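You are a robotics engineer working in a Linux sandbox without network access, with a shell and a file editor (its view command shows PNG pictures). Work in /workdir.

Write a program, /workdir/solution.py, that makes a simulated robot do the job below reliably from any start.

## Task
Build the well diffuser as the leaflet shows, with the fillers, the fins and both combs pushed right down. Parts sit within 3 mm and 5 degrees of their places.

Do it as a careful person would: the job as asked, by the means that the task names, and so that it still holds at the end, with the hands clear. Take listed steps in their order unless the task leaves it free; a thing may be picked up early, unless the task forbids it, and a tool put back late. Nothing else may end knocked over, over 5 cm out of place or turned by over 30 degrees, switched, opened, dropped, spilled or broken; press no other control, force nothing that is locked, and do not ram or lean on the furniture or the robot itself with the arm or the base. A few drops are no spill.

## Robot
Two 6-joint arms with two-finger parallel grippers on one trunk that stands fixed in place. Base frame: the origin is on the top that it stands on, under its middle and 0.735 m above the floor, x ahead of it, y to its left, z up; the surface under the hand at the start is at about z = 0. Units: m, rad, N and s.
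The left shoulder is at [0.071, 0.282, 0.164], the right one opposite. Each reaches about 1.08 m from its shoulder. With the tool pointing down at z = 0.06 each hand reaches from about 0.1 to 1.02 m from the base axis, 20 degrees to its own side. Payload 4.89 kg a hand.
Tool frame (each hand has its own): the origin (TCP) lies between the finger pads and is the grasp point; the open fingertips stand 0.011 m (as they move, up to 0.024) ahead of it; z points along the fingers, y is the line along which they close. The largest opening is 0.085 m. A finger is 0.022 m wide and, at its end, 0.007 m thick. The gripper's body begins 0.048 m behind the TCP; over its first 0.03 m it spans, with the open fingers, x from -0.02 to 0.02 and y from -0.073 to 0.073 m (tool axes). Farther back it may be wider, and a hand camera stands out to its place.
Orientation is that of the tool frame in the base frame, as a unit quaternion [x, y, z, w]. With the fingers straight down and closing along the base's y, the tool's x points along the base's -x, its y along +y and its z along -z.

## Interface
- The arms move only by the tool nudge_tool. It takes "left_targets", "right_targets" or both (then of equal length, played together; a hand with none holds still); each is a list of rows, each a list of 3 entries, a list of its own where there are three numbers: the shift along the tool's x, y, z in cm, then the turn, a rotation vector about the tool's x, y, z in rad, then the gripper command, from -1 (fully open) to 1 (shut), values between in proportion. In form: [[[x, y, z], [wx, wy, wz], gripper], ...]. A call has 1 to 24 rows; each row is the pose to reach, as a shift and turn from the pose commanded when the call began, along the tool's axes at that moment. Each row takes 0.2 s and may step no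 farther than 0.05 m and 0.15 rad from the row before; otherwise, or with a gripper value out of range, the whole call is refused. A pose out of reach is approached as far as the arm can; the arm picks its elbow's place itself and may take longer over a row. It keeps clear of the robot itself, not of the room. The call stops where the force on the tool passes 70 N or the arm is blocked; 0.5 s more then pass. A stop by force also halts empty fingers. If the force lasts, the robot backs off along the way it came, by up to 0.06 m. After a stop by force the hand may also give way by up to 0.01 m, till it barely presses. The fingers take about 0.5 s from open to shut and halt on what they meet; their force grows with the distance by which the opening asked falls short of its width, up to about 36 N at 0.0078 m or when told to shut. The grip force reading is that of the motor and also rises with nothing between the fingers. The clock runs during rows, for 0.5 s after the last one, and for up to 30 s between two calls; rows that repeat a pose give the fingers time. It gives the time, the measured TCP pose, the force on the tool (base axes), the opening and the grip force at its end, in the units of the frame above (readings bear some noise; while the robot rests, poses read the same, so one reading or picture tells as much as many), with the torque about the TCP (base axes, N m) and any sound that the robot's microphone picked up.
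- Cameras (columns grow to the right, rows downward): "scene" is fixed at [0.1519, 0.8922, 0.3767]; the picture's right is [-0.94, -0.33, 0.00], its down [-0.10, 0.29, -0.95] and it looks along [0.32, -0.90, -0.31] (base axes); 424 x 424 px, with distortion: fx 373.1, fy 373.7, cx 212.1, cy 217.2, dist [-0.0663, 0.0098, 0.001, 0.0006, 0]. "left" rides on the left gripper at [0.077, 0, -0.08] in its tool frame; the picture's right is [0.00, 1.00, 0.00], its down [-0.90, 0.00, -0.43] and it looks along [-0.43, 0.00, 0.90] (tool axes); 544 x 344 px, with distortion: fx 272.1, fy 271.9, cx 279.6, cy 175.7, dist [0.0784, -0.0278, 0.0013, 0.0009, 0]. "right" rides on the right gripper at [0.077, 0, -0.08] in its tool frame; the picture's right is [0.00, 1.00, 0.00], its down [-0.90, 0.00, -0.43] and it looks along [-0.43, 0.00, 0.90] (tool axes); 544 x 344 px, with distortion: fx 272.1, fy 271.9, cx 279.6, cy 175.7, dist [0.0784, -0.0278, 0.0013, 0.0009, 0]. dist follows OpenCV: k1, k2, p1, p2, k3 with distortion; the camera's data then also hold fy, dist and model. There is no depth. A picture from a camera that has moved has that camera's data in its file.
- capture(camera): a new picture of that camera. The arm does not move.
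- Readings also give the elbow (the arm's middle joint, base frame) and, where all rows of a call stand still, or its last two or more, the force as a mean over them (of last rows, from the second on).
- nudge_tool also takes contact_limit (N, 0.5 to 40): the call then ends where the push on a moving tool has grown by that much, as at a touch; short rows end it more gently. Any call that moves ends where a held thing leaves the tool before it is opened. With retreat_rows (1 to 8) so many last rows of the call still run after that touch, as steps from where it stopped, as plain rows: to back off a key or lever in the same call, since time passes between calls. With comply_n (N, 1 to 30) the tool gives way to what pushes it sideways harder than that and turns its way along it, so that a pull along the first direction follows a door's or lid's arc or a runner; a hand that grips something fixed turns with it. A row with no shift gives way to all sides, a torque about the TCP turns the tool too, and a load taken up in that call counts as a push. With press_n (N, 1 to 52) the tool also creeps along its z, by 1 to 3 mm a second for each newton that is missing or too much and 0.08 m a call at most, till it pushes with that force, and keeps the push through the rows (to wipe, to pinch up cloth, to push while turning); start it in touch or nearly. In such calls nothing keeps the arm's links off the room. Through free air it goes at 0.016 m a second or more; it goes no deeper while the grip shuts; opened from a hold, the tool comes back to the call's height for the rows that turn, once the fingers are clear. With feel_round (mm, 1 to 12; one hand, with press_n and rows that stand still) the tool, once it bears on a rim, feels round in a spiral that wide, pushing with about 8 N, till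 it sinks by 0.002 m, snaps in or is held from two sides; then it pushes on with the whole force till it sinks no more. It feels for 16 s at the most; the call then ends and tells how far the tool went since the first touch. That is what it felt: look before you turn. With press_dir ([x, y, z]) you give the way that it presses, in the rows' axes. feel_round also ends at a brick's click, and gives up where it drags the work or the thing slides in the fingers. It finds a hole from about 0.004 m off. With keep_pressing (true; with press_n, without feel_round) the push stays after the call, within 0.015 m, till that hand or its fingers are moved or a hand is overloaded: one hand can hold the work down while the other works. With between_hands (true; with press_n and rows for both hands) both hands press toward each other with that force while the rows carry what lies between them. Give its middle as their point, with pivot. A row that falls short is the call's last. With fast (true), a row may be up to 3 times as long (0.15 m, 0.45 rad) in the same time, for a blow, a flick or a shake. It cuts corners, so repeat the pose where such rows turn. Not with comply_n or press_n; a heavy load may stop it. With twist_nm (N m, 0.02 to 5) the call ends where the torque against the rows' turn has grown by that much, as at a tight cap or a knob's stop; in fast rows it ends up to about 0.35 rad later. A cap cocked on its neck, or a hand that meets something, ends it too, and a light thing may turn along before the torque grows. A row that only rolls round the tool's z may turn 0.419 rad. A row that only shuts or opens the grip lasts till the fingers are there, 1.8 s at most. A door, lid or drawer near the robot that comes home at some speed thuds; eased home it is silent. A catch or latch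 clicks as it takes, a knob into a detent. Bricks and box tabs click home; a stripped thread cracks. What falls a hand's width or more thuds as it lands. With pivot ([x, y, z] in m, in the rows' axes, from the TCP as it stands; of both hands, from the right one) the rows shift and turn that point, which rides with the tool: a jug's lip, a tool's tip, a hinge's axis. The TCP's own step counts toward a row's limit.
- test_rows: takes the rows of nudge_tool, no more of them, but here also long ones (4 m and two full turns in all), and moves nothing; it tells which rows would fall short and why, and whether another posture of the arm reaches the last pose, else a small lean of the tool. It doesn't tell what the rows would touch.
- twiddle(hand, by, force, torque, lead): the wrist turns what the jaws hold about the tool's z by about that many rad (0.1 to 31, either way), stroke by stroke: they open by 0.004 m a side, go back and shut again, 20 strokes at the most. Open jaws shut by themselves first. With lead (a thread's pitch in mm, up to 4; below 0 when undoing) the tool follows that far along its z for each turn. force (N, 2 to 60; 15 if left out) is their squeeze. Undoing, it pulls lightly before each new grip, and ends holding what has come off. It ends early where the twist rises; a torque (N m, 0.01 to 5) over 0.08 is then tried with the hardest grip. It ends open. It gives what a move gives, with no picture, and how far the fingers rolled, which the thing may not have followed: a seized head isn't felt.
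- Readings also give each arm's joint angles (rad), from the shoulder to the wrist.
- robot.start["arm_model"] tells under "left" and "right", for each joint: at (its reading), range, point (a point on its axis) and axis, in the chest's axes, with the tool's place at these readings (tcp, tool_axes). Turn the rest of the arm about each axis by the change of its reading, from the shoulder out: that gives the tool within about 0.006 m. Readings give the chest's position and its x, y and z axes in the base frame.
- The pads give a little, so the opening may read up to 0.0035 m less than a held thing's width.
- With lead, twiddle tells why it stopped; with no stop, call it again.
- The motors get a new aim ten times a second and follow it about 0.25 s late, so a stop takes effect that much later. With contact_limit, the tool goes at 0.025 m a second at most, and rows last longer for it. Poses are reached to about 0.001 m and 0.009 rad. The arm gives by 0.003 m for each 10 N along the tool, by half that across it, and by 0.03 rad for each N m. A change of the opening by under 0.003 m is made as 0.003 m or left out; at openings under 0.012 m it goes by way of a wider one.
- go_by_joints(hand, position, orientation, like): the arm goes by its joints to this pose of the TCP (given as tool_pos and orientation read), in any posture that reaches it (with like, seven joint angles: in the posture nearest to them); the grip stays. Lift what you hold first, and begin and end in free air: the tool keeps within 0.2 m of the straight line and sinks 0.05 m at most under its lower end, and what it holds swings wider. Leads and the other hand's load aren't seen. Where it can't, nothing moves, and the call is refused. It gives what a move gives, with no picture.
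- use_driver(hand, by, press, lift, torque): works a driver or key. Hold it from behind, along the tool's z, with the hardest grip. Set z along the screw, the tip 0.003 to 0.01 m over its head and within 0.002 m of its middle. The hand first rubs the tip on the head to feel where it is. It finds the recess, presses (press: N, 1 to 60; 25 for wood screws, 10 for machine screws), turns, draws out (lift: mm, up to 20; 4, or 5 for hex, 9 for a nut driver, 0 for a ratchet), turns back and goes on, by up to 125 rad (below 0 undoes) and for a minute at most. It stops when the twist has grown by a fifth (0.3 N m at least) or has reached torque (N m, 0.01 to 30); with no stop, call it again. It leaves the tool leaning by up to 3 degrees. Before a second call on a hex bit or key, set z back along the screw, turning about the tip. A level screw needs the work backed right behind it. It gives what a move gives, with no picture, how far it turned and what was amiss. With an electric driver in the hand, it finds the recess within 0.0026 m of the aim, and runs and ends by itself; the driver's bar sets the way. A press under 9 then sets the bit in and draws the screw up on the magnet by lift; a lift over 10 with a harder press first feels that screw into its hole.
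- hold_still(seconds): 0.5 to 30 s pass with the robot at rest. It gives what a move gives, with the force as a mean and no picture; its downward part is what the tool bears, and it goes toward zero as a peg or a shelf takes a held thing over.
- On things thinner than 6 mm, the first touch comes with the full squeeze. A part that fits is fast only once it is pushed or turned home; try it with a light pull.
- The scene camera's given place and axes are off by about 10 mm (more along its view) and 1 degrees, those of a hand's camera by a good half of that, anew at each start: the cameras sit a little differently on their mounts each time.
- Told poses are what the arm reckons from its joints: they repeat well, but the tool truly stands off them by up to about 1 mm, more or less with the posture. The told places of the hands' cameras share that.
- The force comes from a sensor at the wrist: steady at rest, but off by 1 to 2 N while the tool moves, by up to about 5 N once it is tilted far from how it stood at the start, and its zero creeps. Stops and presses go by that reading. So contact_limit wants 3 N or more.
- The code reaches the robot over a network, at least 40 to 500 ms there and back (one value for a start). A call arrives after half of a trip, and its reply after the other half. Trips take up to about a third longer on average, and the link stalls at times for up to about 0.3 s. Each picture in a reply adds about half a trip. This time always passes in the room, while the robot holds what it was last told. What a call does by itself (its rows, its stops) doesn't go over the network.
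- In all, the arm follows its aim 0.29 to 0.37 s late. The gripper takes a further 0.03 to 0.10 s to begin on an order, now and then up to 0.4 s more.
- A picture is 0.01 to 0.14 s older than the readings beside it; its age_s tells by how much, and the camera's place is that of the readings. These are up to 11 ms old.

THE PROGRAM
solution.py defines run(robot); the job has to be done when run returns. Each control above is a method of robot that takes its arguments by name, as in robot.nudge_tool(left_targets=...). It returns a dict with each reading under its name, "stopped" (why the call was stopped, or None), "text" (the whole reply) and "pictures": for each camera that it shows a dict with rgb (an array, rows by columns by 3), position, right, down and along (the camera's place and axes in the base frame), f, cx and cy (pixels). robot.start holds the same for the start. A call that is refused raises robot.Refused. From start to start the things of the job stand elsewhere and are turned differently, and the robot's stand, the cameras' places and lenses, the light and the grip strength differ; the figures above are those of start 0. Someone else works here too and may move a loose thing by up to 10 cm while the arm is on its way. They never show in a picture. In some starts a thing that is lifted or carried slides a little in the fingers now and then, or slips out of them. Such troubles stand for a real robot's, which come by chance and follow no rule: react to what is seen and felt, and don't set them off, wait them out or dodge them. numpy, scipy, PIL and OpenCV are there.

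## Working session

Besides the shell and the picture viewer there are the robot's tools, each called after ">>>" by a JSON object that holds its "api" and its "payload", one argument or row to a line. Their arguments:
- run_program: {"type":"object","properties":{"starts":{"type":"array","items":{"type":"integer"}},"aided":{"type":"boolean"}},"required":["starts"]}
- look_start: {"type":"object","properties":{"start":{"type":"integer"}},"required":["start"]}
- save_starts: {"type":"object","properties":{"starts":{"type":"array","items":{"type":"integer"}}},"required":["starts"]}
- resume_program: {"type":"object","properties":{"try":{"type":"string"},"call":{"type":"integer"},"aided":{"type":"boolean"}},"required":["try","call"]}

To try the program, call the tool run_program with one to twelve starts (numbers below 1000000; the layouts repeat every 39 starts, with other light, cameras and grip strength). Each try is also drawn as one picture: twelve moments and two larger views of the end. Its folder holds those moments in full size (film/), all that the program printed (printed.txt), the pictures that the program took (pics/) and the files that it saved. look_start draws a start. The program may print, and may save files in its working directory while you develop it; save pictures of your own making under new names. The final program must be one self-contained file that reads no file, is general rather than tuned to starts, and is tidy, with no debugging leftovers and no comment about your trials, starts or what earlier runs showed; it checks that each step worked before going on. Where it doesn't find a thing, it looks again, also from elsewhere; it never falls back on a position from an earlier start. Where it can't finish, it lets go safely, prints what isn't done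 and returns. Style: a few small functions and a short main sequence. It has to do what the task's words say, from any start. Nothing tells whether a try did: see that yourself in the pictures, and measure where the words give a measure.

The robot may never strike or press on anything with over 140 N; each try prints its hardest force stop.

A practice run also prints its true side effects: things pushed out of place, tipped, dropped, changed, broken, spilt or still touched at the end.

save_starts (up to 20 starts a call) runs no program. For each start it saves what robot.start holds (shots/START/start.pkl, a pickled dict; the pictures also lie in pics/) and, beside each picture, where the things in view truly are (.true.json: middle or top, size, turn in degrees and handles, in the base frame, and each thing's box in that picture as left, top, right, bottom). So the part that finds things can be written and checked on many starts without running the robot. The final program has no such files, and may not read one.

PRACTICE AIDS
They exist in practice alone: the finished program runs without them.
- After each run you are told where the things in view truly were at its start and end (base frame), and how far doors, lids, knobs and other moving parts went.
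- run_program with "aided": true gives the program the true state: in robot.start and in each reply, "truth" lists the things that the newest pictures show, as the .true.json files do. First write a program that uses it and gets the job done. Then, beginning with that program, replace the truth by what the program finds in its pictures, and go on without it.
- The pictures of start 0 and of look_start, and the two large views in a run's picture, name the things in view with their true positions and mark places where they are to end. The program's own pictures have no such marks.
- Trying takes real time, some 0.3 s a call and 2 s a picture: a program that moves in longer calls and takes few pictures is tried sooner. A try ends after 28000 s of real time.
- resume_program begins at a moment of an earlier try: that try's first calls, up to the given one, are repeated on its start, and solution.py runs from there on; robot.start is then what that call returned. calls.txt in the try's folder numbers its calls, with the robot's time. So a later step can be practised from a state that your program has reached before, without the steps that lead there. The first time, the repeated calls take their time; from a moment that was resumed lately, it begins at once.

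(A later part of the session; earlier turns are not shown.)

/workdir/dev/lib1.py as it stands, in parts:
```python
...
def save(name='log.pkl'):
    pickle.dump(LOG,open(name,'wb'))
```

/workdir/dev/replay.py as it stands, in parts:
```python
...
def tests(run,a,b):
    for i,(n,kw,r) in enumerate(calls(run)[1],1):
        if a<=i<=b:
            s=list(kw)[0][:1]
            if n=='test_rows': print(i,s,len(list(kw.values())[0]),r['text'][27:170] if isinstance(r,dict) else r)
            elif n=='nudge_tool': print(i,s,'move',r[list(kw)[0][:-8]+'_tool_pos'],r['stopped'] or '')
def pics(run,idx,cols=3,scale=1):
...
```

```bash
cd /workdir; cat dev/src/f_job.py 2>/dev/null || cat src/f_job.py
```

```text
# ---------------------------------------------------------------- taking a part

LOOK_BACK = 0.09
FLIP = flat(0, 0, 0, np.pi)
TOP, FOOT = np.eye(4), UPSIDE_DOWN  # the sides from which a hand may come, as turns of the part's z axis
FLANKS = [pose(turn=(k * np.pi / 2, 0, 0)) for k in (1, -1)]
ENDS = [pose(turn=(0, k * np.pi / 2, 0)) for k in (1, -1)]


def gripped_width(part, grip):
    return np.abs(grip[:3, 1]) @ part.size


def from_top(grip):
    return grip[2, 2] < -0.5


def grip_pose(part, side, offset, lean, depth):
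    """A tool pose in the part's frame, with the fingertips some depth along its faces."""
    _, width, height = part.size @ np.abs(side[:3, :3])
    tips = hand_down((offset, 0, height / 2 - min(depth, height - 0.0025) + 0.011 * abs(np.sin(lean))), 0, lean)
    return side @ tips @ shift(z=-fingertip(width))


def grips(bench, part, home, sides, leans):
    """Grips that leave the hand room at both ends of the carry, the plainest first; each either way round."""
    def roomy(grip):
        width = gripped_width(part, grip)
        return ((part.place @ grip)[2, 2] < -0.64 and bench.hand_room(part.place @ grip, width, part) > 0.001
                and (not from_top(grip) or bench.hand_room(bench.board @ home @ grip, width, part) > 0.001))

    usual = {"fin": (-0.016, 0.014, -0.046), "comb": (-0.068, 0, 0.068)}.get(part.kind, (0, 0.03, -0.03))
    for_handing_over = (-0.034, 0.034) + (0, -0.38 * part.size[0]) * part.thin
    depths = min(0.02, part.size[2] - 0.008), 0.0135, 0.0105
    for side in sides:
        endwise = abs(side[0, 2]) > 0.5
        for lean, offset in [(0, 0)] if endwise else product(leans, usual if side is TOP else for_handing_over):
            found = [next(filter(roomy, (grip_pose(part, turned, offset, lean, depth) for depth in depths)), None)
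                     for turned in (side, side @ FLIP)]
            yield [grip for grip in found if grip is not None]


def hover_over(bench, part, target):
    """The part's pose just above everything on the board."""
    clear = max(box.height for box in bench.assembly() + dowels(bench.board))
    return raised(target, clear + 0.11 * part.size[0] - (target[2, 3] - part.size[2] / 2))


def least_twisted(arm, place, poses):
    return sorted(poses, key=lambda T: abs(arm.twist(place @ T)))


def way_round(bench, arm, held, home, start):
    """The part's home, turned so that the arm can bring it there from some pose as it holds it, or None."""
    grip = inv(held.place)
    for side in sorted((home, home @ FLIP), key=lambda side: abs(arm.twist(bench.board @ side @ grip))):
        goal, first = bench.board @ side @ grip, bench.board @ resting_place(bench, held, side)
        hover = hover_over(bench, held, first) @ grip
        beyond = [raised(first @ grip, LOOK_BACK), first @ grip, *round_about(goal, raised(goal, LOOK_BACK))]
        if (bench.load_free(arm, beyond, held) and any(bench.ways(arm, start, hover, load=held))
                and bench.way_to(arm, hover, beyond=beyond)):
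            return side
    return None


def workable(bench, arm, part, grip, home):
    """Whether the arm can take and lift a part by this grip and, if that is at its top, bring it home."""
    goal, held = part.place @ grip, Part(part.kind, inv(grip))
    return (bench.load_free(arm, [goal, lifted(goal, TRAVEL_HEIGHT)], held)
            and bench.way_to(arm, backed_off(goal, LOOK_BACK), beyond=round_about(goal, raised(goal, 0.07)), without=part)
            and (not from_top(grip) or way_round(bench, arm, held, home, raised(goal, 0.025)) is not None))


def plans(bench, part, home):
    """Arms and grips that can bring a part home: upright if that can be done, else leaning."""
    arms = sorted(bench.arms, key=lambda arm: max(np.linalg.norm(arm.base - T[:2, 3]) for T in (part.place, bench.board))
                  + np.linalg.norm(arm.base - part.place[:2, 3]))
    for arm, leans in [(arms[0], (0, 0.25, 0.5)), (arms[1], (0, 0.25)), (arms[0], (0.75, -0.25)), (arms[1], (0.5, -0.25))]:
        if np.linalg.norm(arm.base - part.place[:2, 3]) < 1 and bench.calibrate(arm):
            bench.take_over(arm, part)
            for either_way in grips(bench, part, home, [TOP, *FLANKS, FOOT, *ENDS], leans):
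                for grip in least_twisted(arm, part.place, either_way):
                    arm.opening = gripped_width(part, grip) + 0.01
                    if workable(bench, arm, part, grip, home):
                        yield arm, grip


def squared(held):
    """A part's pose in the hand once the fingers have centred it."""
    axis = held.place[:3, np.abs(held.place[1, :3]).argmax()]
    place = pose(turn=np.cross(axis * np.sign(axis[1]), (0, 1, 0))) @ held.place
    place[1, 3] = 0
    return Part(held.kind, place)


def pinch(arm, part, grip):
    """Close in on a part and grip it; gives its pose in the hand, or None with the hand drawn back."""
    goal, width = part.place @ grip, gripped_width(part, grip)
    edgewise = width > 0.06  # then the fingers feel for what the plate lies on
    if (arm.settle(backed_off(goal, 0.03))
            and not arm.move(backed_off(goal, -0.009 * edgewise), pace=0.002 if edgewise else 0.004, contact_limit=5 if edgewise else 7)):
        arm.move(backed_off(arm.aim, max(fingertip(width) - fingertip(arm.opening) - 0.0005, 0.0005)))
    there = (inv(goal) @ arm.tool)[2, 3] > -0.0045
    note("  pinch", there, (inv(goal) @ arm.tool)[:3, 3] * 1e3, arm.force)  #D
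    if there and arm.grip(width):
        return squared(part.moved(inv(arm.tool)))
    arm.fingers(width + 0.01)
    arm.move(backed_off(arm.aim, LOOK_BACK), pace=0.015)
    return None


def take(bench, arm, part, grip):
    """Look at the part from above, grip it and lift it; gives its pose in the hand, or None."""
    bench.take_over(arm, part)
    arm.opening = gripped_width(part, grip) + 0.01
    if not bench.travel(arm, backed_off(part.place @ grip, LOOK_BACK)):
        return None
    if part is not bench.stray and not bench.sight_part(arm, part):
        return None
    held = pinch(arm, part, grip)
    if held:
        bench.remove(part)
        arm.move(raised(arm.aim, 0.025), pace=0.012)
    return held


def freeing_stroke(bench, part, normal):
    """The level shift that takes a part into the open, but not straight down its sloping face, where fingertips slide off."""
    def merit(stroke):
        gaps = np.min([box.distance(np.vstack([points + s * stroke for s in (0.2, 0.6, 1)])) for box in bench.solids(part)], 0)
        outlying = np.linalg.norm((part.place[:2, 3] + stroke[:2] - (0.32, 0)) * (1, 0.2))
        return np.sqrt(np.minimum(gaps, 0.03)).mean() - 0.15 * outlying - 10 * max(normal @ stroke - 0.012, 0)

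    points = apply(part.place, LATTICE * part.size) * (1, 1, 0)
    return max((0.09 * np.array([np.cos(angle), np.sin(angle), 0]) for angle in np.arange(32) * np.pi / 16), key=merit)


def drag_clear(bench, part):
    """Draw a part that cannot be gripped into the open, under the shut fingertips; gives where it should then lie."""
    axis = np.abs(part.place[2, :3]).argmax()
    normal = part.place[:3, axis] * np.sign(part.place[2, axis])
    stroke = freeing_stroke(bench, part, normal)
    spots = apply(part.place, np.outer((0, -0.25, 0.25), (part.size[0], 0, 0))) + normal * part.size[axis] / 2
    for lean, arm in product((0, 0.5, -0.5), bench.nearest_first(part.place[:3, 3])):
        bench.take_over(arm, part)
        arm.opening = 0
        for spot in spots + (0, 0, 0.011 * abs(lean)):
            touches = [backed_off(hand_down(spot, yaw, lean), fingertip(0)) for yaw in np.arange(12) * np.pi / 6]
            for touch in least_twisted(arm, np.eye(4), touches):
                if (min(bench.hand_room(pose(s * stroke) @ raised(touch, 0.002), 0, part) for s in (0, 0.5, 1)) > 0.001
                        and bench.travel(arm, raised(touch, 0.04), beyond=[touch, pose(stroke) @ touch])):
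                    arm.move(raised(touch, -0.015), pace=0.004, contact_limit=4)
                    note("drag", stroke * 1e3, normal, (arm.tool - touch)[:3, 3] * 1e3, arm.force)  #D
                    arm.push(5, stroke)
                    arm.move(raised(arm.aim, LOOK_BACK), pace=0.015)
                    return part.place[:3, 3] + stroke
    raise Stuck(f"the {part.kind} is out of reach")


def hold_outs(bench, arm, held, side):
    """Hold a part between the arms in one pose after another, with some side of it turned to the other hand."""
    turn = Rotation.align_vectors([(0, arm.out, 1), (0, -arm.out, 1)], [-held.place[2, :3], side[:3, 2]], (1, 10))[0]
    for x, yaw in product((0.34, 0.4), (0.25, -0.25, 0.55, -0.55)):
        goal = flat(x, 0, 0.25, yaw) @ pose(turn=turn.as_rotvec()) @ inv(held.place)
        bench.take_over(arm)
        if bench.travel(arm, goal, load=held, beyond=[backed_off(goal, LOOK_BACK + 0.04)]):
            yield held.moved(arm.tool)


def meetings(bench, giver, held, home, sides):
    """Bring the other hand before a held part, at one grip after another that is clear of the giver's."""
    taker, given = bench.other(giver), inv(held.place)
    for side in (side for side in sides if abs(side[:3, 2] @ given[:3, 2]) < 0.7):
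        for part in hold_outs(bench, giver, held, side):
            for either_way in grips(bench, part, home, [side], (0,)):
                for grip in least_twisted(taker, part.place, either_way):
                    goal, taker.opening = part.place @ grip, gripped_width(part, grip) + 0.024
                    if (abs(apply(grip - given, (0, 0, 0.015))[0]) > 0.044
                            and bench.travel(taker, backed_off(goal, LOOK_BACK), beyond=round_about(goal, backed_off(goal, 0.02)))):
                        yield part, grip


def hand_over(bench, giver, held, home, sides):
    """Pass a part to the other hand, which takes it from the first of these sides that it can."""
    taker = bench.other(giver)
    for part, grip in islice(meetings(bench, giver, held, home, sides), 4):
        note("NB", "meeting", giver.side, -grip[:3, 2], grip[:3, 3])  #D
        hand = [box.moved(giver.tool) for box in hand_boxes(giver.width)]
        if right_way_up([taker.look()], part, hand) is not part:
            bench.take_over(giver)
            return giver, Part(held.kind, held.place @ UPSIDE_DOWN)
        taken = pinch(taker, part, grip)
        giver.move(giver.aim)
        if taken:
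            giver.fingers(giver.width + 0.01)
            for arm in (giver, taker):
                arm.move(backed_off(arm.aim, LOOK_BACK), pace=0.015)
            bench.take_over(taker)
            return taker, taken
    raise Stuck(f"the {held.kind} cannot be handed over")


def made_ready(bench, arm, held, home):
    """Pass a part from hand to hand until one has it by its top and can put it in; gives arm, hold and place."""
    unable = None
    for _ in range(7):
        if from_top(inv(held.place)):
            side, unable = way_round(bench, arm, held, home, arm.aim), arm
            if side is not None:
                return arm, held, side
        taker = bench.other(arm)
        arm, held = hand_over(bench, arm, held, home, [TOP] * (taker.calibrated and taker is not unable) + FLANKS + ENDS)
    raise Stuck(f"the {held.kind} cannot be brought to the board")


# ---------------------------------------------------------------- putting it in

def carry(bench, arm, held, spot):
    """Bring a part over a spot on the board; gives the picture that shows it is there."""
    for _ in range(4):
        board = bench.board
        hover = hover_over(bench, held, board @ spot) @ inv(held.place) @ shift(-0.008 * (not held.thin))
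        if np.linalg.norm((arm.tool - hover)[:2, 3]) < 0.05 and np.linalg.norm(turn_of(inv(arm.tool) @ hover)) < 0.1:
            arm.move(raised(arm.aim, hover[2, 3] - arm.aim[2, 3]), hover, pace=0.01)
        elif not bench.travel(arm, hover, load=held):
            raise Stuck(f"the {held.kind} cannot be carried to the board")
        view = arm.look()
        seen = bench.sight_board(view, [held.moved(view.tool)])
        if not seen:
            arm.move(raised(hover, 0.16))
            seen = bench.sight_board(arm.look(), [held.moved(arm.tool)])
            arm.move(hover)
        if seen and apart(held, board @ spot, bench.board @ spot) < 0.003:
            truth(arm, held)  #D
            return view
    raise Stuck("the board does not stay in sight")


def filler_beside(bench, side):
    """Which way from a fin's place its neighbouring filler lies, and the height of that filler's top."""
    filler = min((part for part in bench.fitted if not part.thin), key=lambda part: abs(part.place[0, 3] - side[0, 3]))
    return np.sign(apply(inv(side), filler.place[:3, 3])[1]), filler.height


def resting_place(bench, held, side):
    """Where a part is first set down: a fin on a filler's top, a comb on the board's margin, a filler in its place."""
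    if held.kind == "fin":
        way, top = filler_beside(bench, side)
        return side @ shift(0, 0.01 * way, top - GROOVE_FLOOR)
    return side @ shift(y=-0.0195 * held.thin * np.sign(inv(side)[1, 3]))


def gauge(bench, arm, held, side):
    """Carry a part to the board and learn how it sits in the hand by now.

    A thin part is first pressed on a flat spot, which sets it straight and tells how low it hangs."""
    if not held.thin:
        return fit_held(carry(bench, arm, held, side), held)
    spot = resting_place(bench, held, side)
    carry(bench, arm, held, spot)
    goal = bench.board @ spot @ inv(held.place)
    arm.settle(raised(goal, arm.aim[2, 3] - goal[2, 3]))
    arm.move(raised(goal, -0.003), pace=0.004, contact_limit=6)
    bears = arm.push(12)
    note("  rested", (inv(bench.board @ spot)[:3, :3] @ (arm.tool - goal)[:3, 3]) * 1e3, turn_of(inv(goal) @ arm.tool) * 1e3, arm.force)  #D
    slid = (arm.tool - goal)[2, 3]
    if not (bears and -0.012 < slid < 0.02):
        return None
    if slid > 0.007:
        arm.fingers(held.size[1] + 0.008)
        arm.move(raised(arm.aim, -slid), pace=0.004, contact_limit=6)
        if not arm.grip(held.size[1]):
            raise Dropped(arm)
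        arm.push(12)
    view = arm.look()
    along = (inv(bench.board @ spot) @ view.tool - inv(held.place))[0, 3]
    held = squared(Part(held.kind, inv(view.tool) @ bench.board @ spot @ shift(along)))
    if held.kind == "comb":
        return fit_end(view, held)
    bench.sight_board(view, [held.moved(view.tool)])
    truth(arm, held)  #D
    return held


def feed_fin(bench, arm, held, side):
    """Lower a fin past its filler, the corner nearer to the hand first; slide that to the groove's end and level the fin."""
    def at(along, aside, height, tilt=0.04):
        place = bench.board @ side @ shift(end * along, aside, height - GROOVE_FLOOR) @ corner @ pose(turn=(0, end * tilt, 0))
        return place @ inv(held.place @ corner)

    end = np.copysign(1, inv(held.place)[0, 3])
    corner = shift(end * held.size[0] / 2, 0, -held.size[2] / 2)
    way, top = filler_beside(bench, side)
    away = -0.002 * way
    sway = [at(-0.003, 0.0012 * (-1) ** k, BOARD_TOP - 0.001 * k) for k in range(4)]
    arm.settle(at(-0.003, away, top + 0.004), [raised(arm.aim, 0.006)])
    return (arm.move(at(-0.003, away, top - 0.009), at(-0.003, 0, top - 0.009), at(-0.003, 0, 0.019), pace=0.003, contact_limit=10)
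            and arm.move(*sway, at(-0.003, 0, 0.015), pace=0.0009, contact_limit=12)
            and arm.move(at(0.0015, 0, 0.015), at(0.0015, 0, 0.015, 0), at(0.001, 0, 0.012, 0), pace=0.0012, contact_limit=12))


def feed_comb(bench, arm, held, side):
    """Work a comb's slots into the fins' notches, swaying it sideways; False once it is felt to stand on a fin."""
    def at(height, aside=0.0):
        return bench.board @ side @ shift(0, aside, height) @ inv(held.place)

    carry(bench, arm, held, side)
    if not (arm.settle(at(0.069)) and arm.move(at(0.035), pace=0.002, contact_limit=7)):
        return False
    force, torque = arm.force, arm.torque
    for height in (0.0305, 0.0285, 0.0265):
        arm.move(*[at(height + 0.0005 * k, 0.0018 * (-1) ** k) for k in (3, 2, 1, 0)], at(height), pace=0.002)
        note("  swayed", (inv(at(0)) @ arm.tool)[:3, 3] * 1e3, arm.force - force, (arm.torque - torque) @ arm.tool[:3, 1])  #D
        if (arm.force - force)[2] > 4.5:
            return False
    return abs((arm.torque - torque) @ arm.tool[:3, 1]) < 0.22


def insert(bench, arm, held, side):
    """Lower a held part into its place and push it home; gives how far it stays too high."""
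    if held.thin and not (feed_fin if held.kind == "fin" else feed_comb)(bench, arm, held, side):
        note("  fed False", "left %.1f" % ((arm.tool - bench.board @ side @ inv(held.place))[2, 3] * 1e3))  #D
        return np.inf
    goal = bench.board @ side @ inv(held.place)
    if not held.thin:
        arm.settle(raised(goal, 0.019))
    arm.move(goal, pace=0.002, contact_limit=7)
    note("  lowered", arm.stopped is not None, "off", (arm.tool - goal)[:3, 3] * 1e3, arm.force)  #D
    if (arm.tool - goal)[2, 3] > 0.004 and not held.thin:
        arm.push(10, feel_round=4)
        note("  felt", arm.stopped, "off", (arm.tool - goal)[:3, 3] * 1e3, arm.force)  #D
    if (arm.tool - goal)[2, 3] < 0.004 or held.kind == "comb":
        arm.push(11)
        note("  pushed", arm.stopped, "off", (arm.tool - goal)[:3, 3] * 1e3, arm.force)  #D
    return (arm.tool - goal)[2, 3]


def put(bench, arm, held, side):
    """Carry a part to its place, push it home and let go; whether it then sits there."""
    steps = (0, 0, 0.0015, -0.0015, 0.003, -0.003) if held.kind == "comb" else (0, 0, 0.005, -0.005)
    overhang = held.size[0] / 2 - abs(inv(held.place)[0, 3])  # the shorter it is, the less a raised far end lifts the hand
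    for along in steps:
        gauged = gauge(bench, arm, held, side)
        held = gauged or held
        left = insert(bench, arm, held, side @ shift(along)) if gauged else np.inf
        if left < (min(0.05 * overhang, 0.0025) if held.thin else 0.008):
            for slack in (0.01, 0.002, 0.01) if held.kind == "fin" else (0.01,):  # closing loosely stands a fin upright
                arm.fingers(held.size[1] + slack)
            arm.move(raised(arm.aim, LOOK_BACK), pace=0.015)
            if arm.aim[2, 2] > -0.93:
                bench.travel(arm, hand_down(arm.aim[:3, 3], yaw_of(arm.aim)), 0)
            sure = left < 0.0025 and held.kind != "comb"
            return bench.sits(arm, held.kind, side) and (sure or press_down(bench, arm, held.kind, side))
    raise Stuck(f"a {held.kind} does not go in")


def press_down(bench, arm, kind, side):
    """Press with the fingertips on a filler's middle or on both ends of a comb; whether it is right down."""
    arm.opening, heights = 0, []
    for x in (-3 * PITCH, 3 * PITCH) if kind == "comb" else (0,):
        tip = apply(bench.board @ side, (x, 0, KINDS[kind][0][2] / 2))
        goal = hand_down(tip + (0, 0, fingertip(0)), yaw_of(arm.aim))
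        if bench.travel(arm, raised(goal, 0.015), 0.13):
            arm.move(goal, pace=0.003, contact_limit=8)
            arm.push(15)
            heights.append((arm.tool - goal)[2, 3])
            arm.move(raised(arm.aim, 0.02))
    note("pressed down", np.array(heights) * 1e3)  #D
    return all(height < 0.0025 for height in heights)


def next_part(bench, kind):
    """A fallen part, else the loose one of this kind that stands at the near end of its row."""
    if not (bench.stray or any(part.kind == kind for part in bench.loose) or bench.search(kind)):
        raise Stuck(f"no {kind} was found")
    parts = [bench.stray] if bench.stray else [part for part in bench.loose if part.kind == kind]
    return min((parts[0], parts[-1]), key=lambda part: np.linalg.norm((part.place - bench.board)[:2, 3]))


def at_home(part, place):
    """Whether a part that was found after a mishap sits in its place after all."""
    off = inv(place) @ part.place
    return np.all(np.abs(off[:3, 3]) < (0.002, 0.0035, 0.0012)) and min(abs(off[0, 0]), off[2, 2]) > 0.9965


def install(bench, kind, home):
    """Bring a part of this kind to its place, starting anew after a mishap."""
    misses = 0
    for _ in range(20):
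        part = next_part(bench, kind)
        if at_home(part, bench.board @ home):
            bench.remove(part)
            return
        choices = list(islice(plans(bench, part, home), misses + 1))
        if not (choices or misses or bench.stray):  # first make sure that it is there
            bench.search(kind, part.place[:3, 3])
            misses = 1
            continue
        if (not choices or misses > 3) and (part is bench.stray or not part.thin):
            near, misses = drag_clear(bench, part), 0
            bench.remove(part)
            bench.find_stray(kind, near, [part.place])
            continue
        if not choices:
            raise Stuck(f"the {kind} is out of reach")
        arm, grip = choices[-1]
        note("==", kind, arm.side, "at", part.place[:3, 3], "grip", -grip[:3, 2], grip[:3, 3])  #D
        try:
            held = take(bench, arm, part, grip)
            misses = 0 if held else misses + 1
            if held:
                arm, held, side = made_ready(bench, arm, held, home)
                if put(bench, arm, held, side):
                    return
            elif part is not bench.stray and misses < 3 and bench.search(kind, part.place[:3, 3]):
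                continue
        except Dropped as dropped:
            arm = dropped.args[0]
            note("DROPPED", kind, arm.tool[:3, 3])  #D
            arm.move(raised(arm.aim, 0.05))
        bench.remove(part)
        bench.find_stray(kind, (part.place if misses else arm.tool)[:3, 3], [part.place, bench.board @ home])
    raise Stuck(f"a {kind} could not be put in")


def withdraw(bench, arm):
    """Lower what a hand still holds until it rests, let go, and take the hand away."""
    with suppress(Dropped):
        if arm.holding:
            arm.move(raised(arm.aim, -arm.aim[2, 3]), pace=0.005, contact_limit=5)
            arm.fingers(arm.width + 0.01)
            arm.move(raised(arm.aim, LOOK_BACK), pace=0.015)
    with suppress(Stuck, arm.robot.Refused):
        bench.park(arm)


def run(robot):
    bench = Bench(robot)
    try:
        for arm in bench.arms:
            arm.unfold()
        bench.survey()
        for kind, home in LEAFLET:
            install(bench, kind, home)
            bench.fitted.append(Part(kind, home))
        bench.inspect()
    except (Stuck, robot.Refused) as why:
        left = ", ".join(kind for kind, _ in LEAFLET[len(bench.fitted):])
        print(f"Not finished: {why}. Still to go in: {left or 'nothing'}")
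        for arm in bench.arms:
            withdraw(bench, arm)
```

```bash
cd /workdir; python3 - <<'E'
from PIL import Image
ims=[Image.open(f'runs/079_start326/pics/{n}_left.png').convert('RGB') for n in ('345','349','362','365','369','372')]
W,H=ims[0].size
o=Image.new('RGB',(W*2,H*3))
for i,m in enumerate(ims): o.paste(m,((i%2)*W,(i//2)*H))
o.save('/tmp/m326.png')
E
cat src/e_bench.py
```

```text
# ---------------------------------------------------------------- the bench

SURVEY = [(0.3, 0.25), (0.28, -0.2), (0.4, -0.35), (0.25, -0.7), (0.4, 0.05), (0.12, -0.12), (0.3, 0.6)]
ROUND_TRIP = [(0, 0.35, 0.42, 0), (0.6, 0.3, 0.3, -0.08), (1.4, 0.3, 0.24, 0), (0, -0.1, 0.24, 0.06),  # yaw, pitch, distance, aside
              (-1.3, 0.3, 0.24, 0), (-0.6, 0, 0.26, 0), (-1.5, -0.25, 0.28, 0), (1.5, -0.25, 0.28, 0)]
MAST = (0.0, 0.0)
SURE = 0.8  # the score from which the pose of a fallen part is trusted


class Bench:
    """What is known of the things on the bench, and the two arms that work there."""

    def __init__(self, robot):
        self.arms = [Arm(robot, "left"), Arm(robot, "right")]
        self.board = None
        self.fitted = []  # in the board's frame
        self.loose = []
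        self.stray = None  # a part that has fallen
        self.stands = {}

    def assembly(self):
        return [] if self.board is None else [box.moved(self.board) for box in (BOARD, *self.fitted)]

    def solids(self, without=None):
        return [box for box in (*self.assembly(), *self.loose, *self.stands.values(), self.stray) if box and box is not without]

    def remove(self, part):
        self.loose, self.stray = [other for other in self.loose if other is not part], None

    def other(self, arm):
        return self.arms[arm is self.arms[0]]

    def nearest_first(self, at):
        return sorted(self.arms, key=lambda arm: np.linalg.norm(arm.base - at[:2]))

    # ------------------------------------------------------------ room to move

    def shoulder_free(self, arm, headings, without=None):
        """Whether the shoulder's housing misses the tall parts while the arm turns through these headings."""
        swept = np.array([(*arm.shoulder(h), 0.077) for h in (arm.heading(arm.aim), *np.linspace(min(headings), max(headings), 50))])
        gaps = [box.distance(swept) for box in self.solids(without) if box.height > 0.077]
        return all(gap.min() > min(0.028, gap[0] - 0.002) for gap in gaps)

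    def load_free(self, arm, way, load):
        """Whether a held part misses the robot's own columns along a way."""
        other = self.other(arm)
        for A, B in zip(way, way[1:]):
            for T in (between(A, B, s) for s in (0, 0.33, 0.67, 1)):
                box, z = load.moved(T), (T @ load.place)[2, 3]
                spots = [(*foot, z) for foot in (MAST, arm.base, other.base)]
                spots += [(*one.shoulder(one.heading(tool)), max(z, 0.12)) for one, tool in ((arm, T), (other, other.tool))]
                if np.any(box.distance(spots) < (0.05, 0.08, 0.08, 0.075, 0.075)):
                    return False
        return True

    def hand_room(self, T, width, without=None):
        """The least gap between the hand and the bench top or any known thing."""
        hand = [box.moved(T) for box in hand_boxes(width)]
        gaps = [box.corners()[:, 2].min() for box in hand]
        for thing in self.solids(without) + dowels(self.board):
            if thing.distance(T[:3, 3]) < 0.2:
                points = thing.edges(thing.place[:3, 3] + (0, 0, 1))[:, :3]
                gaps += [min(box.distance(points).min(), thing.distance(box.corners()).min()) for box in hand]
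        return min(gaps)

    def clearing(self, way, load):
        """The height of the hand at which a held part just clears the things along a way."""
        spots = np.vstack([np.linspace(A[:3, 3], B[:3, 3], 4) for A, B in zip(way, way[1:])]) * (1, 1, 0)
        reach = np.linalg.norm(load.corners(), axis=1).max()
        top = max([box.height for box in self.solids() if box.distance(spots).min() < reach + 0.04], default=0)
        hang = max(T[2, 3] - load.moved(T).corners()[:, 2].min() for T in way)
        return top + hang + 0.02 + 0.12 * load.size[0]

    def ways(self, arm, start, goal, height=TRAVEL_HEIGHT, load=None):
        """Ways between two poses that keep off the wall and keep a held part clear: direct, by a hub, or swinging wide."""
        def route(height, by_hub, radius):
            stops = [start, arm.facing(-0.3 * arm.out, 0.4, height + 0.05), goal] if by_hub else [start, goal]
            return [T for leg in zip(stops, stops[1:]) for T in arm.route(*leg, height, radius)]

        for shape in ((False, 0.32), (True, 0.32), (False, 0.43)):
            way = route(height, *shape)
            if load is not None:
                way = route(self.clearing(way, load), *shape)
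            if max(map(past_wall, way)) <= past_wall(start) + 0.01 and (load is None or self.load_free(arm, way, load)):
                yield way

    def way_to(self, arm, goal, height=TRAVEL_HEIGHT, load=None, beyond=(), without=None):
        """A way that the arm can take to a pose and on through some more, or None."""
        if any(past_wall(T) for T in (goal, *beyond)):
            return None
        for way in self.ways(arm, arm.aim, goal, height, load):
            whole = [*way, *beyond]
            if not self.shoulder_free(arm, [arm.heading(T) for T in whole], without):
                return None
            if arm.reaches(whole):
                return way
        return None

    def travel(self, arm, goal, height=TRAVEL_HEIGHT, load=None, beyond=()):
        way = self.way_to(arm, goal, height, load, beyond)
        return way is not None and arm.move(*way)

    def park(self, arm, turn=1.3):
        """Swing an arm up and outwards, as far as its shoulder has room."""
        if arm.parked >= turn:
            return
        now = arm.heading(arm.tool)
        if self.board is None:
            heading = arm.out * max(arm.out * now, 0)
        else:
            headings = arm.out * np.arange(turn, -0.5, -0.1)
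            heading = next((h for h in headings if self.shoulder_free(arm, [now, h - 0.05, h + 0.05])), now)
        way = next(filter(None, (self.way_to(arm, arm.facing(heading, 0.46, HIGH), height) for height in (0.3, TRAVEL_HEIGHT, HIGH))), None)
        if way is None:
            raise Stuck(f"the {arm.side} arm cannot make room")
        if not arm.move(*way):  # something unseen is in the way
            there = arm.heading(arm.tool)
            self.travel(arm, arm.facing(there + np.clip(now - there, -0.3, 0.3), 0.46, HIGH), 0.3)
        arm.parked = turn

    def take_over(self, arm, part=None):
        """Park the other arm, and farther round if a part stands at its foot."""
        other = self.other(arm)
        self.park(other, 2.4 if part and part.distance((*other.base, part.place[2, 3])) < 0.22 else 1.3)

    # ------------------------------------------------------------ finding things

    def overviews(self, first=None):
        """Pictures from high up, over one spot after another."""
        for x, y in ([] if first is None else [first[:2]]) + SURVEY:
            spot = min(x, 0.41 - 0.12 * abs(y)), y
            for arm in self.nearest_first(np.array(spot)):
                self.take_over(arm)
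                arm.opening = 0.016
                if any(self.travel(arm, aimed((*spot, 0), 0.54, yaw, 0.35), 0.32) for yaw in (0, -1.0 * arm.out)):
                    yield arm, arm.look()
                    break

    def views_round(self, arm, at, turn=0.0):
        """Pictures of a spot from several sides."""
        arm.opening = 0.016
        towards = np.arctan2(*(at[:2] - arm.base)[::-1]) + turn
        for yaw, pitch, distance, aside in ROUND_TRIP:
            if self.travel(arm, aimed(apply(flat(*at, towards), (0, aside, 0)), distance, towards + yaw, pitch), 0.16):
                yield arm.look()

    def side_views(self, arm):
        """Pictures from either side of where the hand is, to which it comes back each time."""
        above = arm.aim
        for way in (1, -1):
            if self.travel(arm, above @ shift(y=0.08 * way), 0):
                view = arm.look()
                if not self.travel(arm, above, 0):
                    return
                yield view

    def spot_board(self, view):
        """Take the empty board's rough pose from a picture that shows enough of it."""
        mask = ndimage.grey_closing(evidence(view, "beech"), 9)
        for near, _ in blobs(view, mask > 0.7, BOARD_TOP, 0.1):
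            score, place = locate(view, mask, [BOARD], near, 0.12, HALF_TURN, 0.004, 0.012)
            note("board outline", score)  #D
            if score > 0.5 and fit_board(view, place, [], [], (0.01, 0.01, 0.02, 1e-6, 1e-6, 0.1), (5, 4, 3, 2))[0] > 0.5:
                self.board = place
                return True
        return False

    def spot_parts(self, view, kind):
        """Add the parts of a kind that a picture shows to the loose ones."""
        known = [box for box in self.solids() if getattr(box, "kind", None) != kind and box is not self.stands.get(kind)]
        count = self.missing(kind) if kind in ROWS else 1
        for score, place in sorted(sightings(view, kind, count, known), key=lambda sighting: -sighting[0]):
            parts = [part.moved(place) for part in standing(kind, count)]
            if score < 0.45 or not self.missing(kind) or any(box.distance(parts[0].place[:3, 3]) < 0.01 for box in self.loose):
                continue
            share = 1
            if kind not in ROWS:
                parts[0].place, share, _ = fit_pose([view], parts[0].outline, parts[0].place, LEVEL, known, (3, 2, 2))
            note("sighting", kind, score, share, place[:2, 3])  #D
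            if share > max(0.65, 1.3 - score):
                self.loose += parts
                if kind in ROWS and count == ROWS[kind][0]:
                    self.stands[kind] = Box(ROWS[kind][2], place @ shift(z=ROWS[kind][2][2] / 2))

    def missing(self, kind):
        return sum(want == kind for want, _ in LEAFLET) - sum(part.kind == kind for part in (*self.fitted, *self.loose))

    def survey(self):
        """Find the board, learn from it how the cameras sit, and find the parts."""
        seen = []
        for arm, view in self.overviews():
            seen.append((arm, view))
            if self.board is None and not self.spot_board(view):
                continue
            while seen:
                arm, view = seen.pop()
                self.calibrate(arm)
                view.mount = arm.mount
                for kind in ("fin", "comb", "low filler", "middling filler", "high filler"):
                    if self.missing(kind):
                        self.spot_parts(view, kind)
            if not any(self.missing(kind) for kind in KINDS):
                break
        if self.board is None:
            raise Stuck("the board was not found")
        for arm in self.arms:
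            self.calibrate(arm)
        if "fin" in self.stands:
            self.search("fin", self.stands["fin"].place[:3, 3])

    def search(self, kind, first=None):
        """Look anew for the loose parts of a kind; False, with nothing changed, if none is seen standing."""
        before = self.loose
        for _, view in self.overviews(first):
            self.loose = [part for part in before if part.kind != kind]
            self.spot_parts(view, kind)
            if any(part.kind == kind for part in self.loose):
                return True
            self.loose = before
        return False

    def look_round(self, kind, near, likely, turn):
        """Look from all round at a spot; gives the best guess at a fallen part there, if any, and how sure that is."""
        views = []
        for arm in self.nearest_first(near):
            if len(views) < 5 and np.linalg.norm(arm.base - near[:2]) < 0.85 and self.calibrate(arm):
                self.take_over(arm)
                views += self.views_round(arm, np.array([*near[:2], 0.03]), turn)
        if len(views) < 2:
            return None, 0
        if np.linalg.norm(self.board[:2, 3] - near[:2]) < 0.25:
            self.sight_board(views[0])
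        return locate_stray(views, kind, self.solids(), near, likely)

    def find_stray(self, kind, near, likely):
        """Find a part that has fallen near some spot; while there is a doubt, look again and then farther afield."""
        afield = sorted((np.array([*spot, 0]) for spot in SURVEY), key=lambda spot: np.linalg.norm(spot - near))
        best, found = 0.4, None
        for k, turn in enumerate((0, 0.3, -0.3, 0, 0.3, -0.3, 0)):
            part, score = self.look_round(kind, near, [found.place, *likely] if found else likely, turn)
            if part: note("stray", score, part.place[:3, 3], part.place[2, :3]); true_stray(part)  #D
            central = part is None or np.linalg.norm(part.place[:2, 3] - near[:2]) < 0.1
            if score > best or central and score > SURE:
                best, found = score, part
            if central and best > SURE:
                break
            near = (found or part).place[:3, 3] if part and (k < 2 or best > SURE) else afield.pop(0)
        if not found:
            raise Stuck(f"a fallen {kind} was not found")
        self.stray = found

    def calibrate(self, arm):
        """Look at the board from several sides to learn how this hand's camera sits."""
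        if arm.calibrated or np.linalg.norm(self.board[:2, 3] - arm.base) > 0.85:
            return arm.calibrated
        self.take_over(arm)
        views = []
        for view in self.views_round(arm, apply(self.board, (0, 0, BOARD_TOP))):
            if views or self.fitted or self.spot_board(view):
                board, share, _ = calibrate(views + [view], self.board, self.fitted)
                note("calibrating", arm.side, len(views), share, board[:2, 3], yaw_of(board), (inv(CAMERA_MOUNT) @ view.mount)[:3, 3] * 1e3)  #D
                views = views + [view] if share > 0.85 else []
                if views:
                    self.board, arm.mount = board, view.mount
            if len(views) == 5:
                break
        arm.calibrated = len(views) >= 4
        return arm.calibrated

    def sight_board(self, view, hidden=()):
        """Measure the board anew, which may have been moved; False if the picture does not show it well."""
        mask, outline = evidence(view, "any", hidden), self.board
        for reach, turn in ((0.11, 0.5), (0.05, 0.2), (0.02, 0.08)):
            yaws = yaw_of(outline) + np.linspace(-turn, turn, 11)
            _, outline = locate(view, mask, [BOARD, *self.fitted], outline[:2, 3], reach, yaws, 0.0025, 0.012)
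        share, board = fit_board(view, self.board, self.fitted, hidden, LEVEL, (4, 2, 2))
        if apart(BOARD, outline, board) > 0.012 or share < 0.7:
            share, board = max((share, board), fit_board(view, outline, self.fitted, hidden, LEVEL, (8, 4, 2, 2)), key=lambda fit: fit[0])
        note("board", share, "outline %.0f" % (apart(BOARD, outline, board) * 1e3), (inv(self.board) @ board)[:2, 3] * 1e3, yaw_of(inv(self.board) @ board) * 1e3)  #D
        if share > (0.55 if apart(BOARD, outline, board) < 0.012 else 0.75):
            self.board = board
            return True
        return False

    def sight_part(self, arm, part):
        """Measure anew a standing part under the hand; False if it is not about where it was."""
        above = arm.look()
        for beside in self.side_views(arm) if part.thin else [None]:
            place = fit_standing(above, beside, part, self.assembly(), self.solids(part))
            if place is not None:
                part.place = place
                return True
        return False

    def sits(self, arm, kind, side):
        """Whether a part under the hand is seen in its place."""
        above = arm.look()
        leans(above)  #D
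        self.sight_board(above, [Part(kind, self.board @ side)])
        part = Part(kind, self.board @ side)
        if part.thin:
            return any(seated(above, beside, part, self.assembly()) for beside in self.side_views(arm))
        top = [[(x, y, part.size[2] / 2) for x in np.linspace(-0.036, 0.036, 40)] for y in (-0.004, 0.004)]
        found = sample(evidence(above, part.wood), above.project(apply(part.place, top)), 0.5)
        note("check", np.sum(found > 0.5), np.sum(found < 0.5))  #D
        return np.sum(found > 0.5) > 1.5 * np.sum(found < 0.5) + 8

    def inspect(self):
        """Take the hand up clear of the finished work, and have a last look at it."""
        arm = next(arm for arm in self.nearest_first(self.board[:3, 3]) if arm.calibrated)
        self.take_over(arm)
        if not any(self.sight_board(view) for view in self.views_round(arm, self.board[:3, 3])):
            raise Stuck("the finished work does not look as the leaflet shows")
```

View /tmp/m326.png

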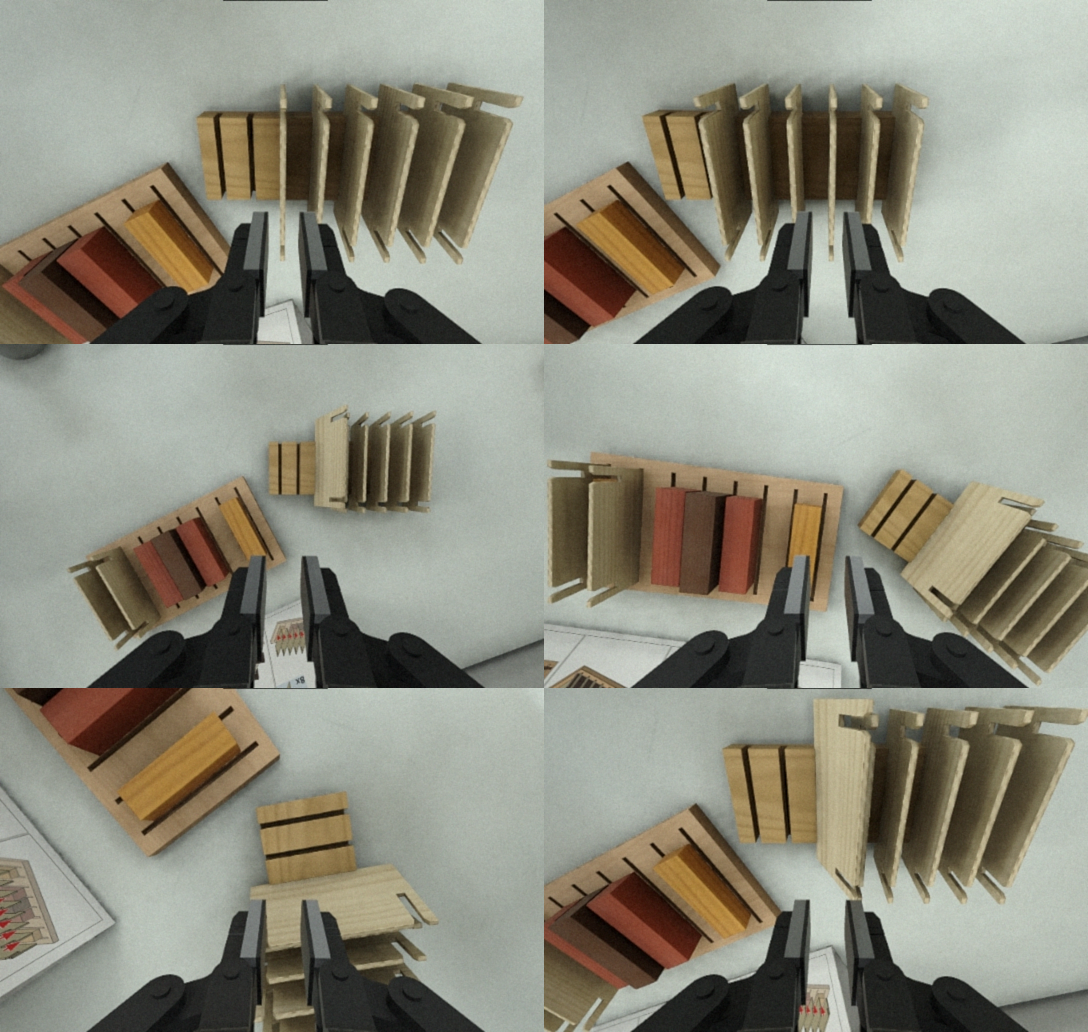

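```bash
cd /workdir; cat dev/replay.py; cat dev/build.sh; cat src/c_ustrays.py; sed -n 330,499p runs/079_start326/calls.txt | awk '{print $1,$2,$4}' | tr '\n' ';' | sed 's/nudge_tool/N/g; s/test_rows/t/g; s/capture/C/g' | cut -c1-2500
```

```text
"""replay(run, source=None): feed a run's recorded replies to the program; returns its namespace and bench"""
import pickle,glob,numpy as np,sys,os
from lm import mont
np.set_printoptions(precision=2,suppress=True,linewidth=200)
class End(BaseException): pass
def rundir(run): return sorted(glob.glob(f'/workdir/runs/*{run}'))[-1] if run else sorted(glob.glob('/workdir/runs/*'))[-1]
def calls(run):
    st,C=pickle.load(open(rundir(run)+'/calls.pkl','rb'))
    for l in open(rundir(run)+'/notes.txt'):
        if 'INJECTED' in l: r=C[int(l[1:l.index(']')])-1][2]; r['stopped']=r['text']='the held thing left the tool'
    return st,C
def source(): return ''.join(open(f).read() for f in sorted(glob.glob('/workdir/src/[a-z]_*.py')))
def replay(run,until=None,current=False,echo=False,patch=None):
    st,C=calls(run); ns={}
    src=source() if current else open(rundir(run)+'/solution.py').read().split('import pickle as _pk')[0].split('# practice only: let go')[0]
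    exec(compile(src,'sol','exec'),ns)
    class R:
        start=st; i=0
        class Refused(Exception): pass
        def __getattr__(s,name):
            def call(**kw):
                if R.i>=(until or len(C)): raise End()
                n,k,r=C[R.i]; R.i+=1
                if n!=name: print('diverged at',R.i,n,name); raise End()
                if isinstance(r,tuple): raise R.Refused(r[1])
                return r
            return call
    ns['note']=(lambda *a:print(f'[{R.i}]',*a)) if echo else (lambda *a:None)
    ns['R']=R; ns['leans']=ns['true_stray']=ns['truth']=lambda *a:None; ns['_CALLS']=[(0,0,{'text':''})]
    V=ns['View'].__init__
    def init(s,p,*a): V(s,p,*a); s.rgb=p['rgb']; s.call=R.i; ns['views'][R.i]=s
    ns['views']={}; ns['View'].__init__=init
    B=ns['Bench'].__init__
    def binit(s,*a): B(s,*a); ns['bench']=s
    ns['Bench'].__init__=binit
    if patch: patch(ns)
    try: ns['run'](R())
    except End as e:
        tb=sys.exc_info()[2]; ns['frames']={}
        while tb: ns['frames'][tb.tb_frame.f_code.co_name]=dict(tb.tb_frame.f_locals); tb=tb.tb_next
    return ns
def tests(run,a,b):
    for i,(n,kw,r) in enumerate(calls(run)[1],1):
        if a<=i<=b:
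            s=list(kw)[0][:1]
            if n=='test_rows': print(i,s,len(list(kw.values())[0]),r['text'][27:170] if isinstance(r,dict) else r)
            elif n=='nudge_tool': print(i,s,'move',r[list(kw)[0][:-8]+'_tool_pos'],r['stopped'] or '')
def pics(run,idx,cols=3,scale=1):
    C=calls(run)[1]; P=[(i,list(C[i-1][2]['pictures'].values())[0]['rgb']) for i in idx if C[i-1][0]=='capture']
    mont([p for _,p in P],'/workdir/dev/m.png',cols,scale,[i for i,_ in P])
#!/bin/bash
# build.sh [extra.py] : development build with notes and recording;  build.sh final : clean build
cd /workdir
if [ "$1" = final ]; then cat src/[a-z]_*.py | grep -v '#D$' > solution.py
else cat src/[a-z]_*.py $1 dev/trace.py > solution.py; fi
python3 -m py_compile solution.py && wc -l solution.py


# ---------------------------------------------------------------- a part that has fallen

UPSIDE_DOWN = pose(turn=(np.pi, 0, 0))


def unexplained(view, wood, known):
    """Per pixel, how much its colour speaks for or against a stray part of this wood."""
    own = view.wood(wood)
    gain = np.where(own, 1, -1).astype(np.float32)
    for box in known:
        area = ndimage.binary_dilation(view.covered([box]), iterations=2)
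        gain[area] = np.clip(gain[area], -0.3, 0.1 if own[area].sum() > 0.45 * area.sum() else 0.4)
    gain[view.covered(view.fingers)] = 0
    return cv2.GaussianBlur(gain, (0, 0), 1.5)


def cover(views, gains, size, turns, spots):
    """For many poses of a block, how well its faces cover the unexplained wood in all pictures."""
    steps = [(np.arange(n) + 0.5) / n - 0.5 for n in np.minimum(size // 0.01 + 1, 7)]
    total = 0
    for axis in range(3):
        face = np.stack(np.meshgrid(*steps[:axis], [0.5], *steps[axis + 1:]), -1).reshape(-1, 3) * size @ turns.transpose(0, 2, 1)
        for view, gain in zip(views, gains):
            facing = np.sum(turns[:, :, axis] * (view.eye - spots), 1) / np.linalg.norm(view.eye - spots, axis=1) ** 3 * view.eye[2] ** 2
            points = spots[:, None] + np.sign(facing)[:, None, None] * face
            total += sample(gain, view.project(points)).mean(1) * np.abs(facing) * size.min() / size[axis]
    return total / len(views)


def best_cover(views, gains, size, near, reach, chance):
    """Breed poses of a block about some spot towards the one that covers best."""
    n = 3000
    rolls = np.where(chance.random(n) < 0.6, chance.integers(2, size=n) * np.pi / 2, chance.uniform(0, np.pi, n))
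    turns = Rotation.from_euler("ZX", np.column_stack([chance.uniform(0, np.pi, n), rolls])).as_matrix()
    spots = chance.uniform((-reach, -reach, -0.1), (reach, reach, 0.1), (n, 3)) + (*near[:2], 0)
    levers = np.array([0.03, 0.4 * size[0], 0.4 * size[0]])
    for stride in np.geomspace(0.02, 0.0015, 20):
        spots[:, 2] = np.maximum(spots[:, 2], np.abs(turns[:, 2]) @ size / 2)
        scores = cover(views, gains, size, turns, spots) - 0.3 * np.linalg.norm(spots[:, :2] - near[:2], axis=1) - spots[:, 2]
        parents = np.repeat(np.argsort(-scores)[:40], 12)
        noise = stride * chance.normal(size=(2, len(parents), 3)) * chance.random((2, len(parents), 3))
        noise[:, 0] = 0
        spots = spots[parents] + np.einsum("nij,nj->ni", turns[parents], noise[0] * (size[0] / 0.08, 1, 1))
        turns = turns[parents] @ Rotation.from_rotvec(noise[1] / levers).as_matrix()
    return pose(spots[0], Rotation.from_matrix(turns[0]).as_rotvec())


def cut_contrast(views, part, hidden):
    """How clearly a part's notches or holes show where they should; a middling value if no picture can tell."""
    points = part.cuts()
    contrasts = []
    for view in views:
        eye = apply(inv(part.place), view.eye)
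        if (abs(eye[1]) / 0.3 if part.thin else -eye[2] / 0.5) > np.linalg.norm(eye):
            light = np.log(view.light + 0.002)
            light[view.covered([*view.fingers, *hidden])] = np.nan
            left, cut, right = sample(light, view.project(apply(part.place, [points + (x, 0, 0) for x in (-0.008, 0, 0.008)])), np.nan)
            contrasts += [*np.minimum(np.linalg.norm(cut - left, axis=1), np.linalg.norm(cut - right, axis=1))]
    contrasts = np.array(contrasts)[np.isfinite(contrasts)]
    return np.median(contrasts) if len(contrasts) else 0.4


def right_way_up(views, part, hidden=()):
    """The part as it is, or turned over if its cuts show clearly better that way."""
    turned = Part(part.kind, part.place @ UPSIDE_DOWN)
    note("  cuts", [round(float(cut_contrast(views, way, hidden)), 2) for way in (part, turned)])  #D
    return turned if cut_contrast(views, turned, hidden) > 1.3 * cut_contrast(views, part, hidden) + 0.03 else part


def laid_flat(part):
    """A part that lies about flat on the bench top, set quite flat."""
    axis = np.abs(part.place[2, :3]).argmax()
    if np.abs(part.corners()[:, 2] - part.size[axis] / 2).max() > part.size[axis] / 2 + 0.004:
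        return part
    up = part.place[:3, axis] * np.sign(part.place[2, axis])
    place = pose(turn=np.cross(up, (0, 0, 1))) @ part.place
    place[:3, 3] = *part.place[:2, 3], part.size[axis] / 2
    return Part(part.kind, place)


def locate_stray(views, kind, known, near, likely):
    """A part in any pose near a spot or at some likely ones, and how sure that is."""
    def fit(guess):
        place, share, _ = fit_pose(views, part.outline, guess, [0.005] * 3 + [0.1] * 3, cores, (6, 4, 2, 2))
        covering = cover(views, gains, part.size, place[None, :3, :3], place[None, :3, 3])[0]
        solid = rigid if part.thin and abs(place[2, 1]) < 0.3 else rigid + slotted
        clash = sum(np.mean(box.distance(apply(place, LATTICE * part.size * 0.8)) == 0) for box in solid)
        note("  stray?", share, covering, clash, place[:3, 3], place[2, :3])  #D
        return share + 0.5 * min(covering, 0.6) - 2 * clash, place

    part, chance = Part(kind, np.eye(4)), np.random.default_rng(len(views))
    gains = [unexplained(view, part.wood, known) for view in views]
    cores = [Box(box.size - 0.003, box.place) for box in known]
    rigid = [box for box in known if isinstance(box, Part) and {box.kind, kind} != {"fin", "comb"}]  # those two interlock
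    slotted = [Box(box.size - 0.006, box.place) for box in known if not isinstance(box, Part)]  # they take upright plates only
    guesses = [place for place in likely if np.linalg.norm(place[:2, 3] - near[:2]) < 0.2]
    guesses += [best_cover(views, gains, part.size, near, reach, chance) for reach in (0.06, 0.1, 0.15, 0.25)]
    best = max(map(fit, guesses), key=lambda found: found[0])
    rolls = [pose(turn=(k * np.pi / 4, 0, 0)) for k in (1, 2, 3)]
    slides = [shift(x, 0, z) for x, z in ((-0.02, 0), (0.02, 0), (-0.01, 0), (0.01, 0), (0, -0.006), (0, 0.006), (0, 0))]
    for change in slides if part.thin else rolls:
        best = max(best, fit(best[1] @ change), key=lambda found: found[0])
    score, place = best
    return right_way_up(views, laid_flat(Part(kind, place if place[2, 2] > 0 else place @ UPSIDE_DOWN))), score
330 418.3 N;331 418.5 C;332 418.8 t;333 422.5 N;334 422.7 C;335 423.0 t;336 425.5 N;337 425.7 C;338 426.0 t;339 428.9 N;340 429.1 C;341 429.4 t;342 434.5 N;343 436.4 N;344 436.6 C;345 443.7 t;346 447.4 N;347 447.6 C;348 448.2 t;349 450.6 N;350 450.9 C;351 451.2 t;352 454.1 N;353 454.5 C;354 454.8 t;355 458.5 N;356 458.7 C;357 459.0 t;358 462.7 N;359 462.9 C;360 463.2 t;361 465.7 N;362 466.0 C;363 466.3 t;364 469.2 N;365 469.4 C;366 469.8 t;367 474.9 N;368 476.8 N;369 477.0 C;370 484.9 t;371 490.2 N;372 490.5 C;373 490.8 t;374 493.3 N;375 493.5 C;376 493.9 t;377 496.7 N;378 496.9 C;379 497.3 t;380 501.0 N;381 501.2 C;382 501.5 t;383 505.1 N;384 505.4 C;385 505.7 t;386 508.2 N;387 508.4 C;388 508.7 t;389 511.6 N;390 511.8 C;391 512.2 t;392 517.2 N;393 519.1 N;394 519.3 C;395 525.6 t;396 529.3 N;397 529.5 C;398 529.9 t;399 532.3 N;400 532.5 C;401 532.9 t;402 535.7 N;403 536.2 C;404 536.5 t;405 540.2 N;406 540.4 C;407 540.7 t;408 544.4 N;409 544.6 C;410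 544.9 t;411 547.4 N;412 547.6 C;413 548.0 t;414 550.8 N;415 551.0 C;416 551.4 t;417 556.4 N;418 558.3 N;419 558.5 C;420 564.3 t;421 568.0 N;422 568.2 C;423 568.5 t;424 571.0 N;425 571.2 C;426 571.6 t;427 574.4 N;428 574.6 C;429 575.0 t;430 578.6 N;431 578.9 C;432 579.2 t;433 582.9 N;434 583.1 C;435 583.4 t;436 585.9 N;437 586.1 C;438 586.4 t;439 589.3 N;440 589.5 C;441 589.9 t;442 594.9 N;443 596.8 N;444 597.0 C;445 604.1 t;446 609.4 N;447 609.6 C;448 609.9 t;449 612.4 N;450 612.6 C;451 612.9 t;452 615.8 N;453 616.0 C;454 616.4 t;455 620.0 N;456 620.2 C;457 620.6 t;458 624.3 N;459 624.5 C;460 624.8 t;461 627.3 N;462 627.5 C;463 627.9 t;464 630.7 N;465 630.9 C;466 631.2 t;467 636.3 N;468 638.2 N;469 638.5 C;470 643.4 t;471 646.9 N;472 647.1 t;473 652.6 N;474 652.8 C;475 653.1 t;476 655.6 N;477 655.8 C;478 656.2 t;479 659.0 N;480 659.3 C;481 659.6 t;482 663.3 N;483 663.5 C;484 663.8 t;485 667.5 N;486 667.7 C;487 668.0 t;488 670.5 N;489 670.8 C;490 671.1 t;491 674.0 N;492 674.2 C;493 674.5 t;494 679.6 N;495 681.5 N;496 681.7 C;497 686.1 t;498 691.6 N;499 694.7 N;
```

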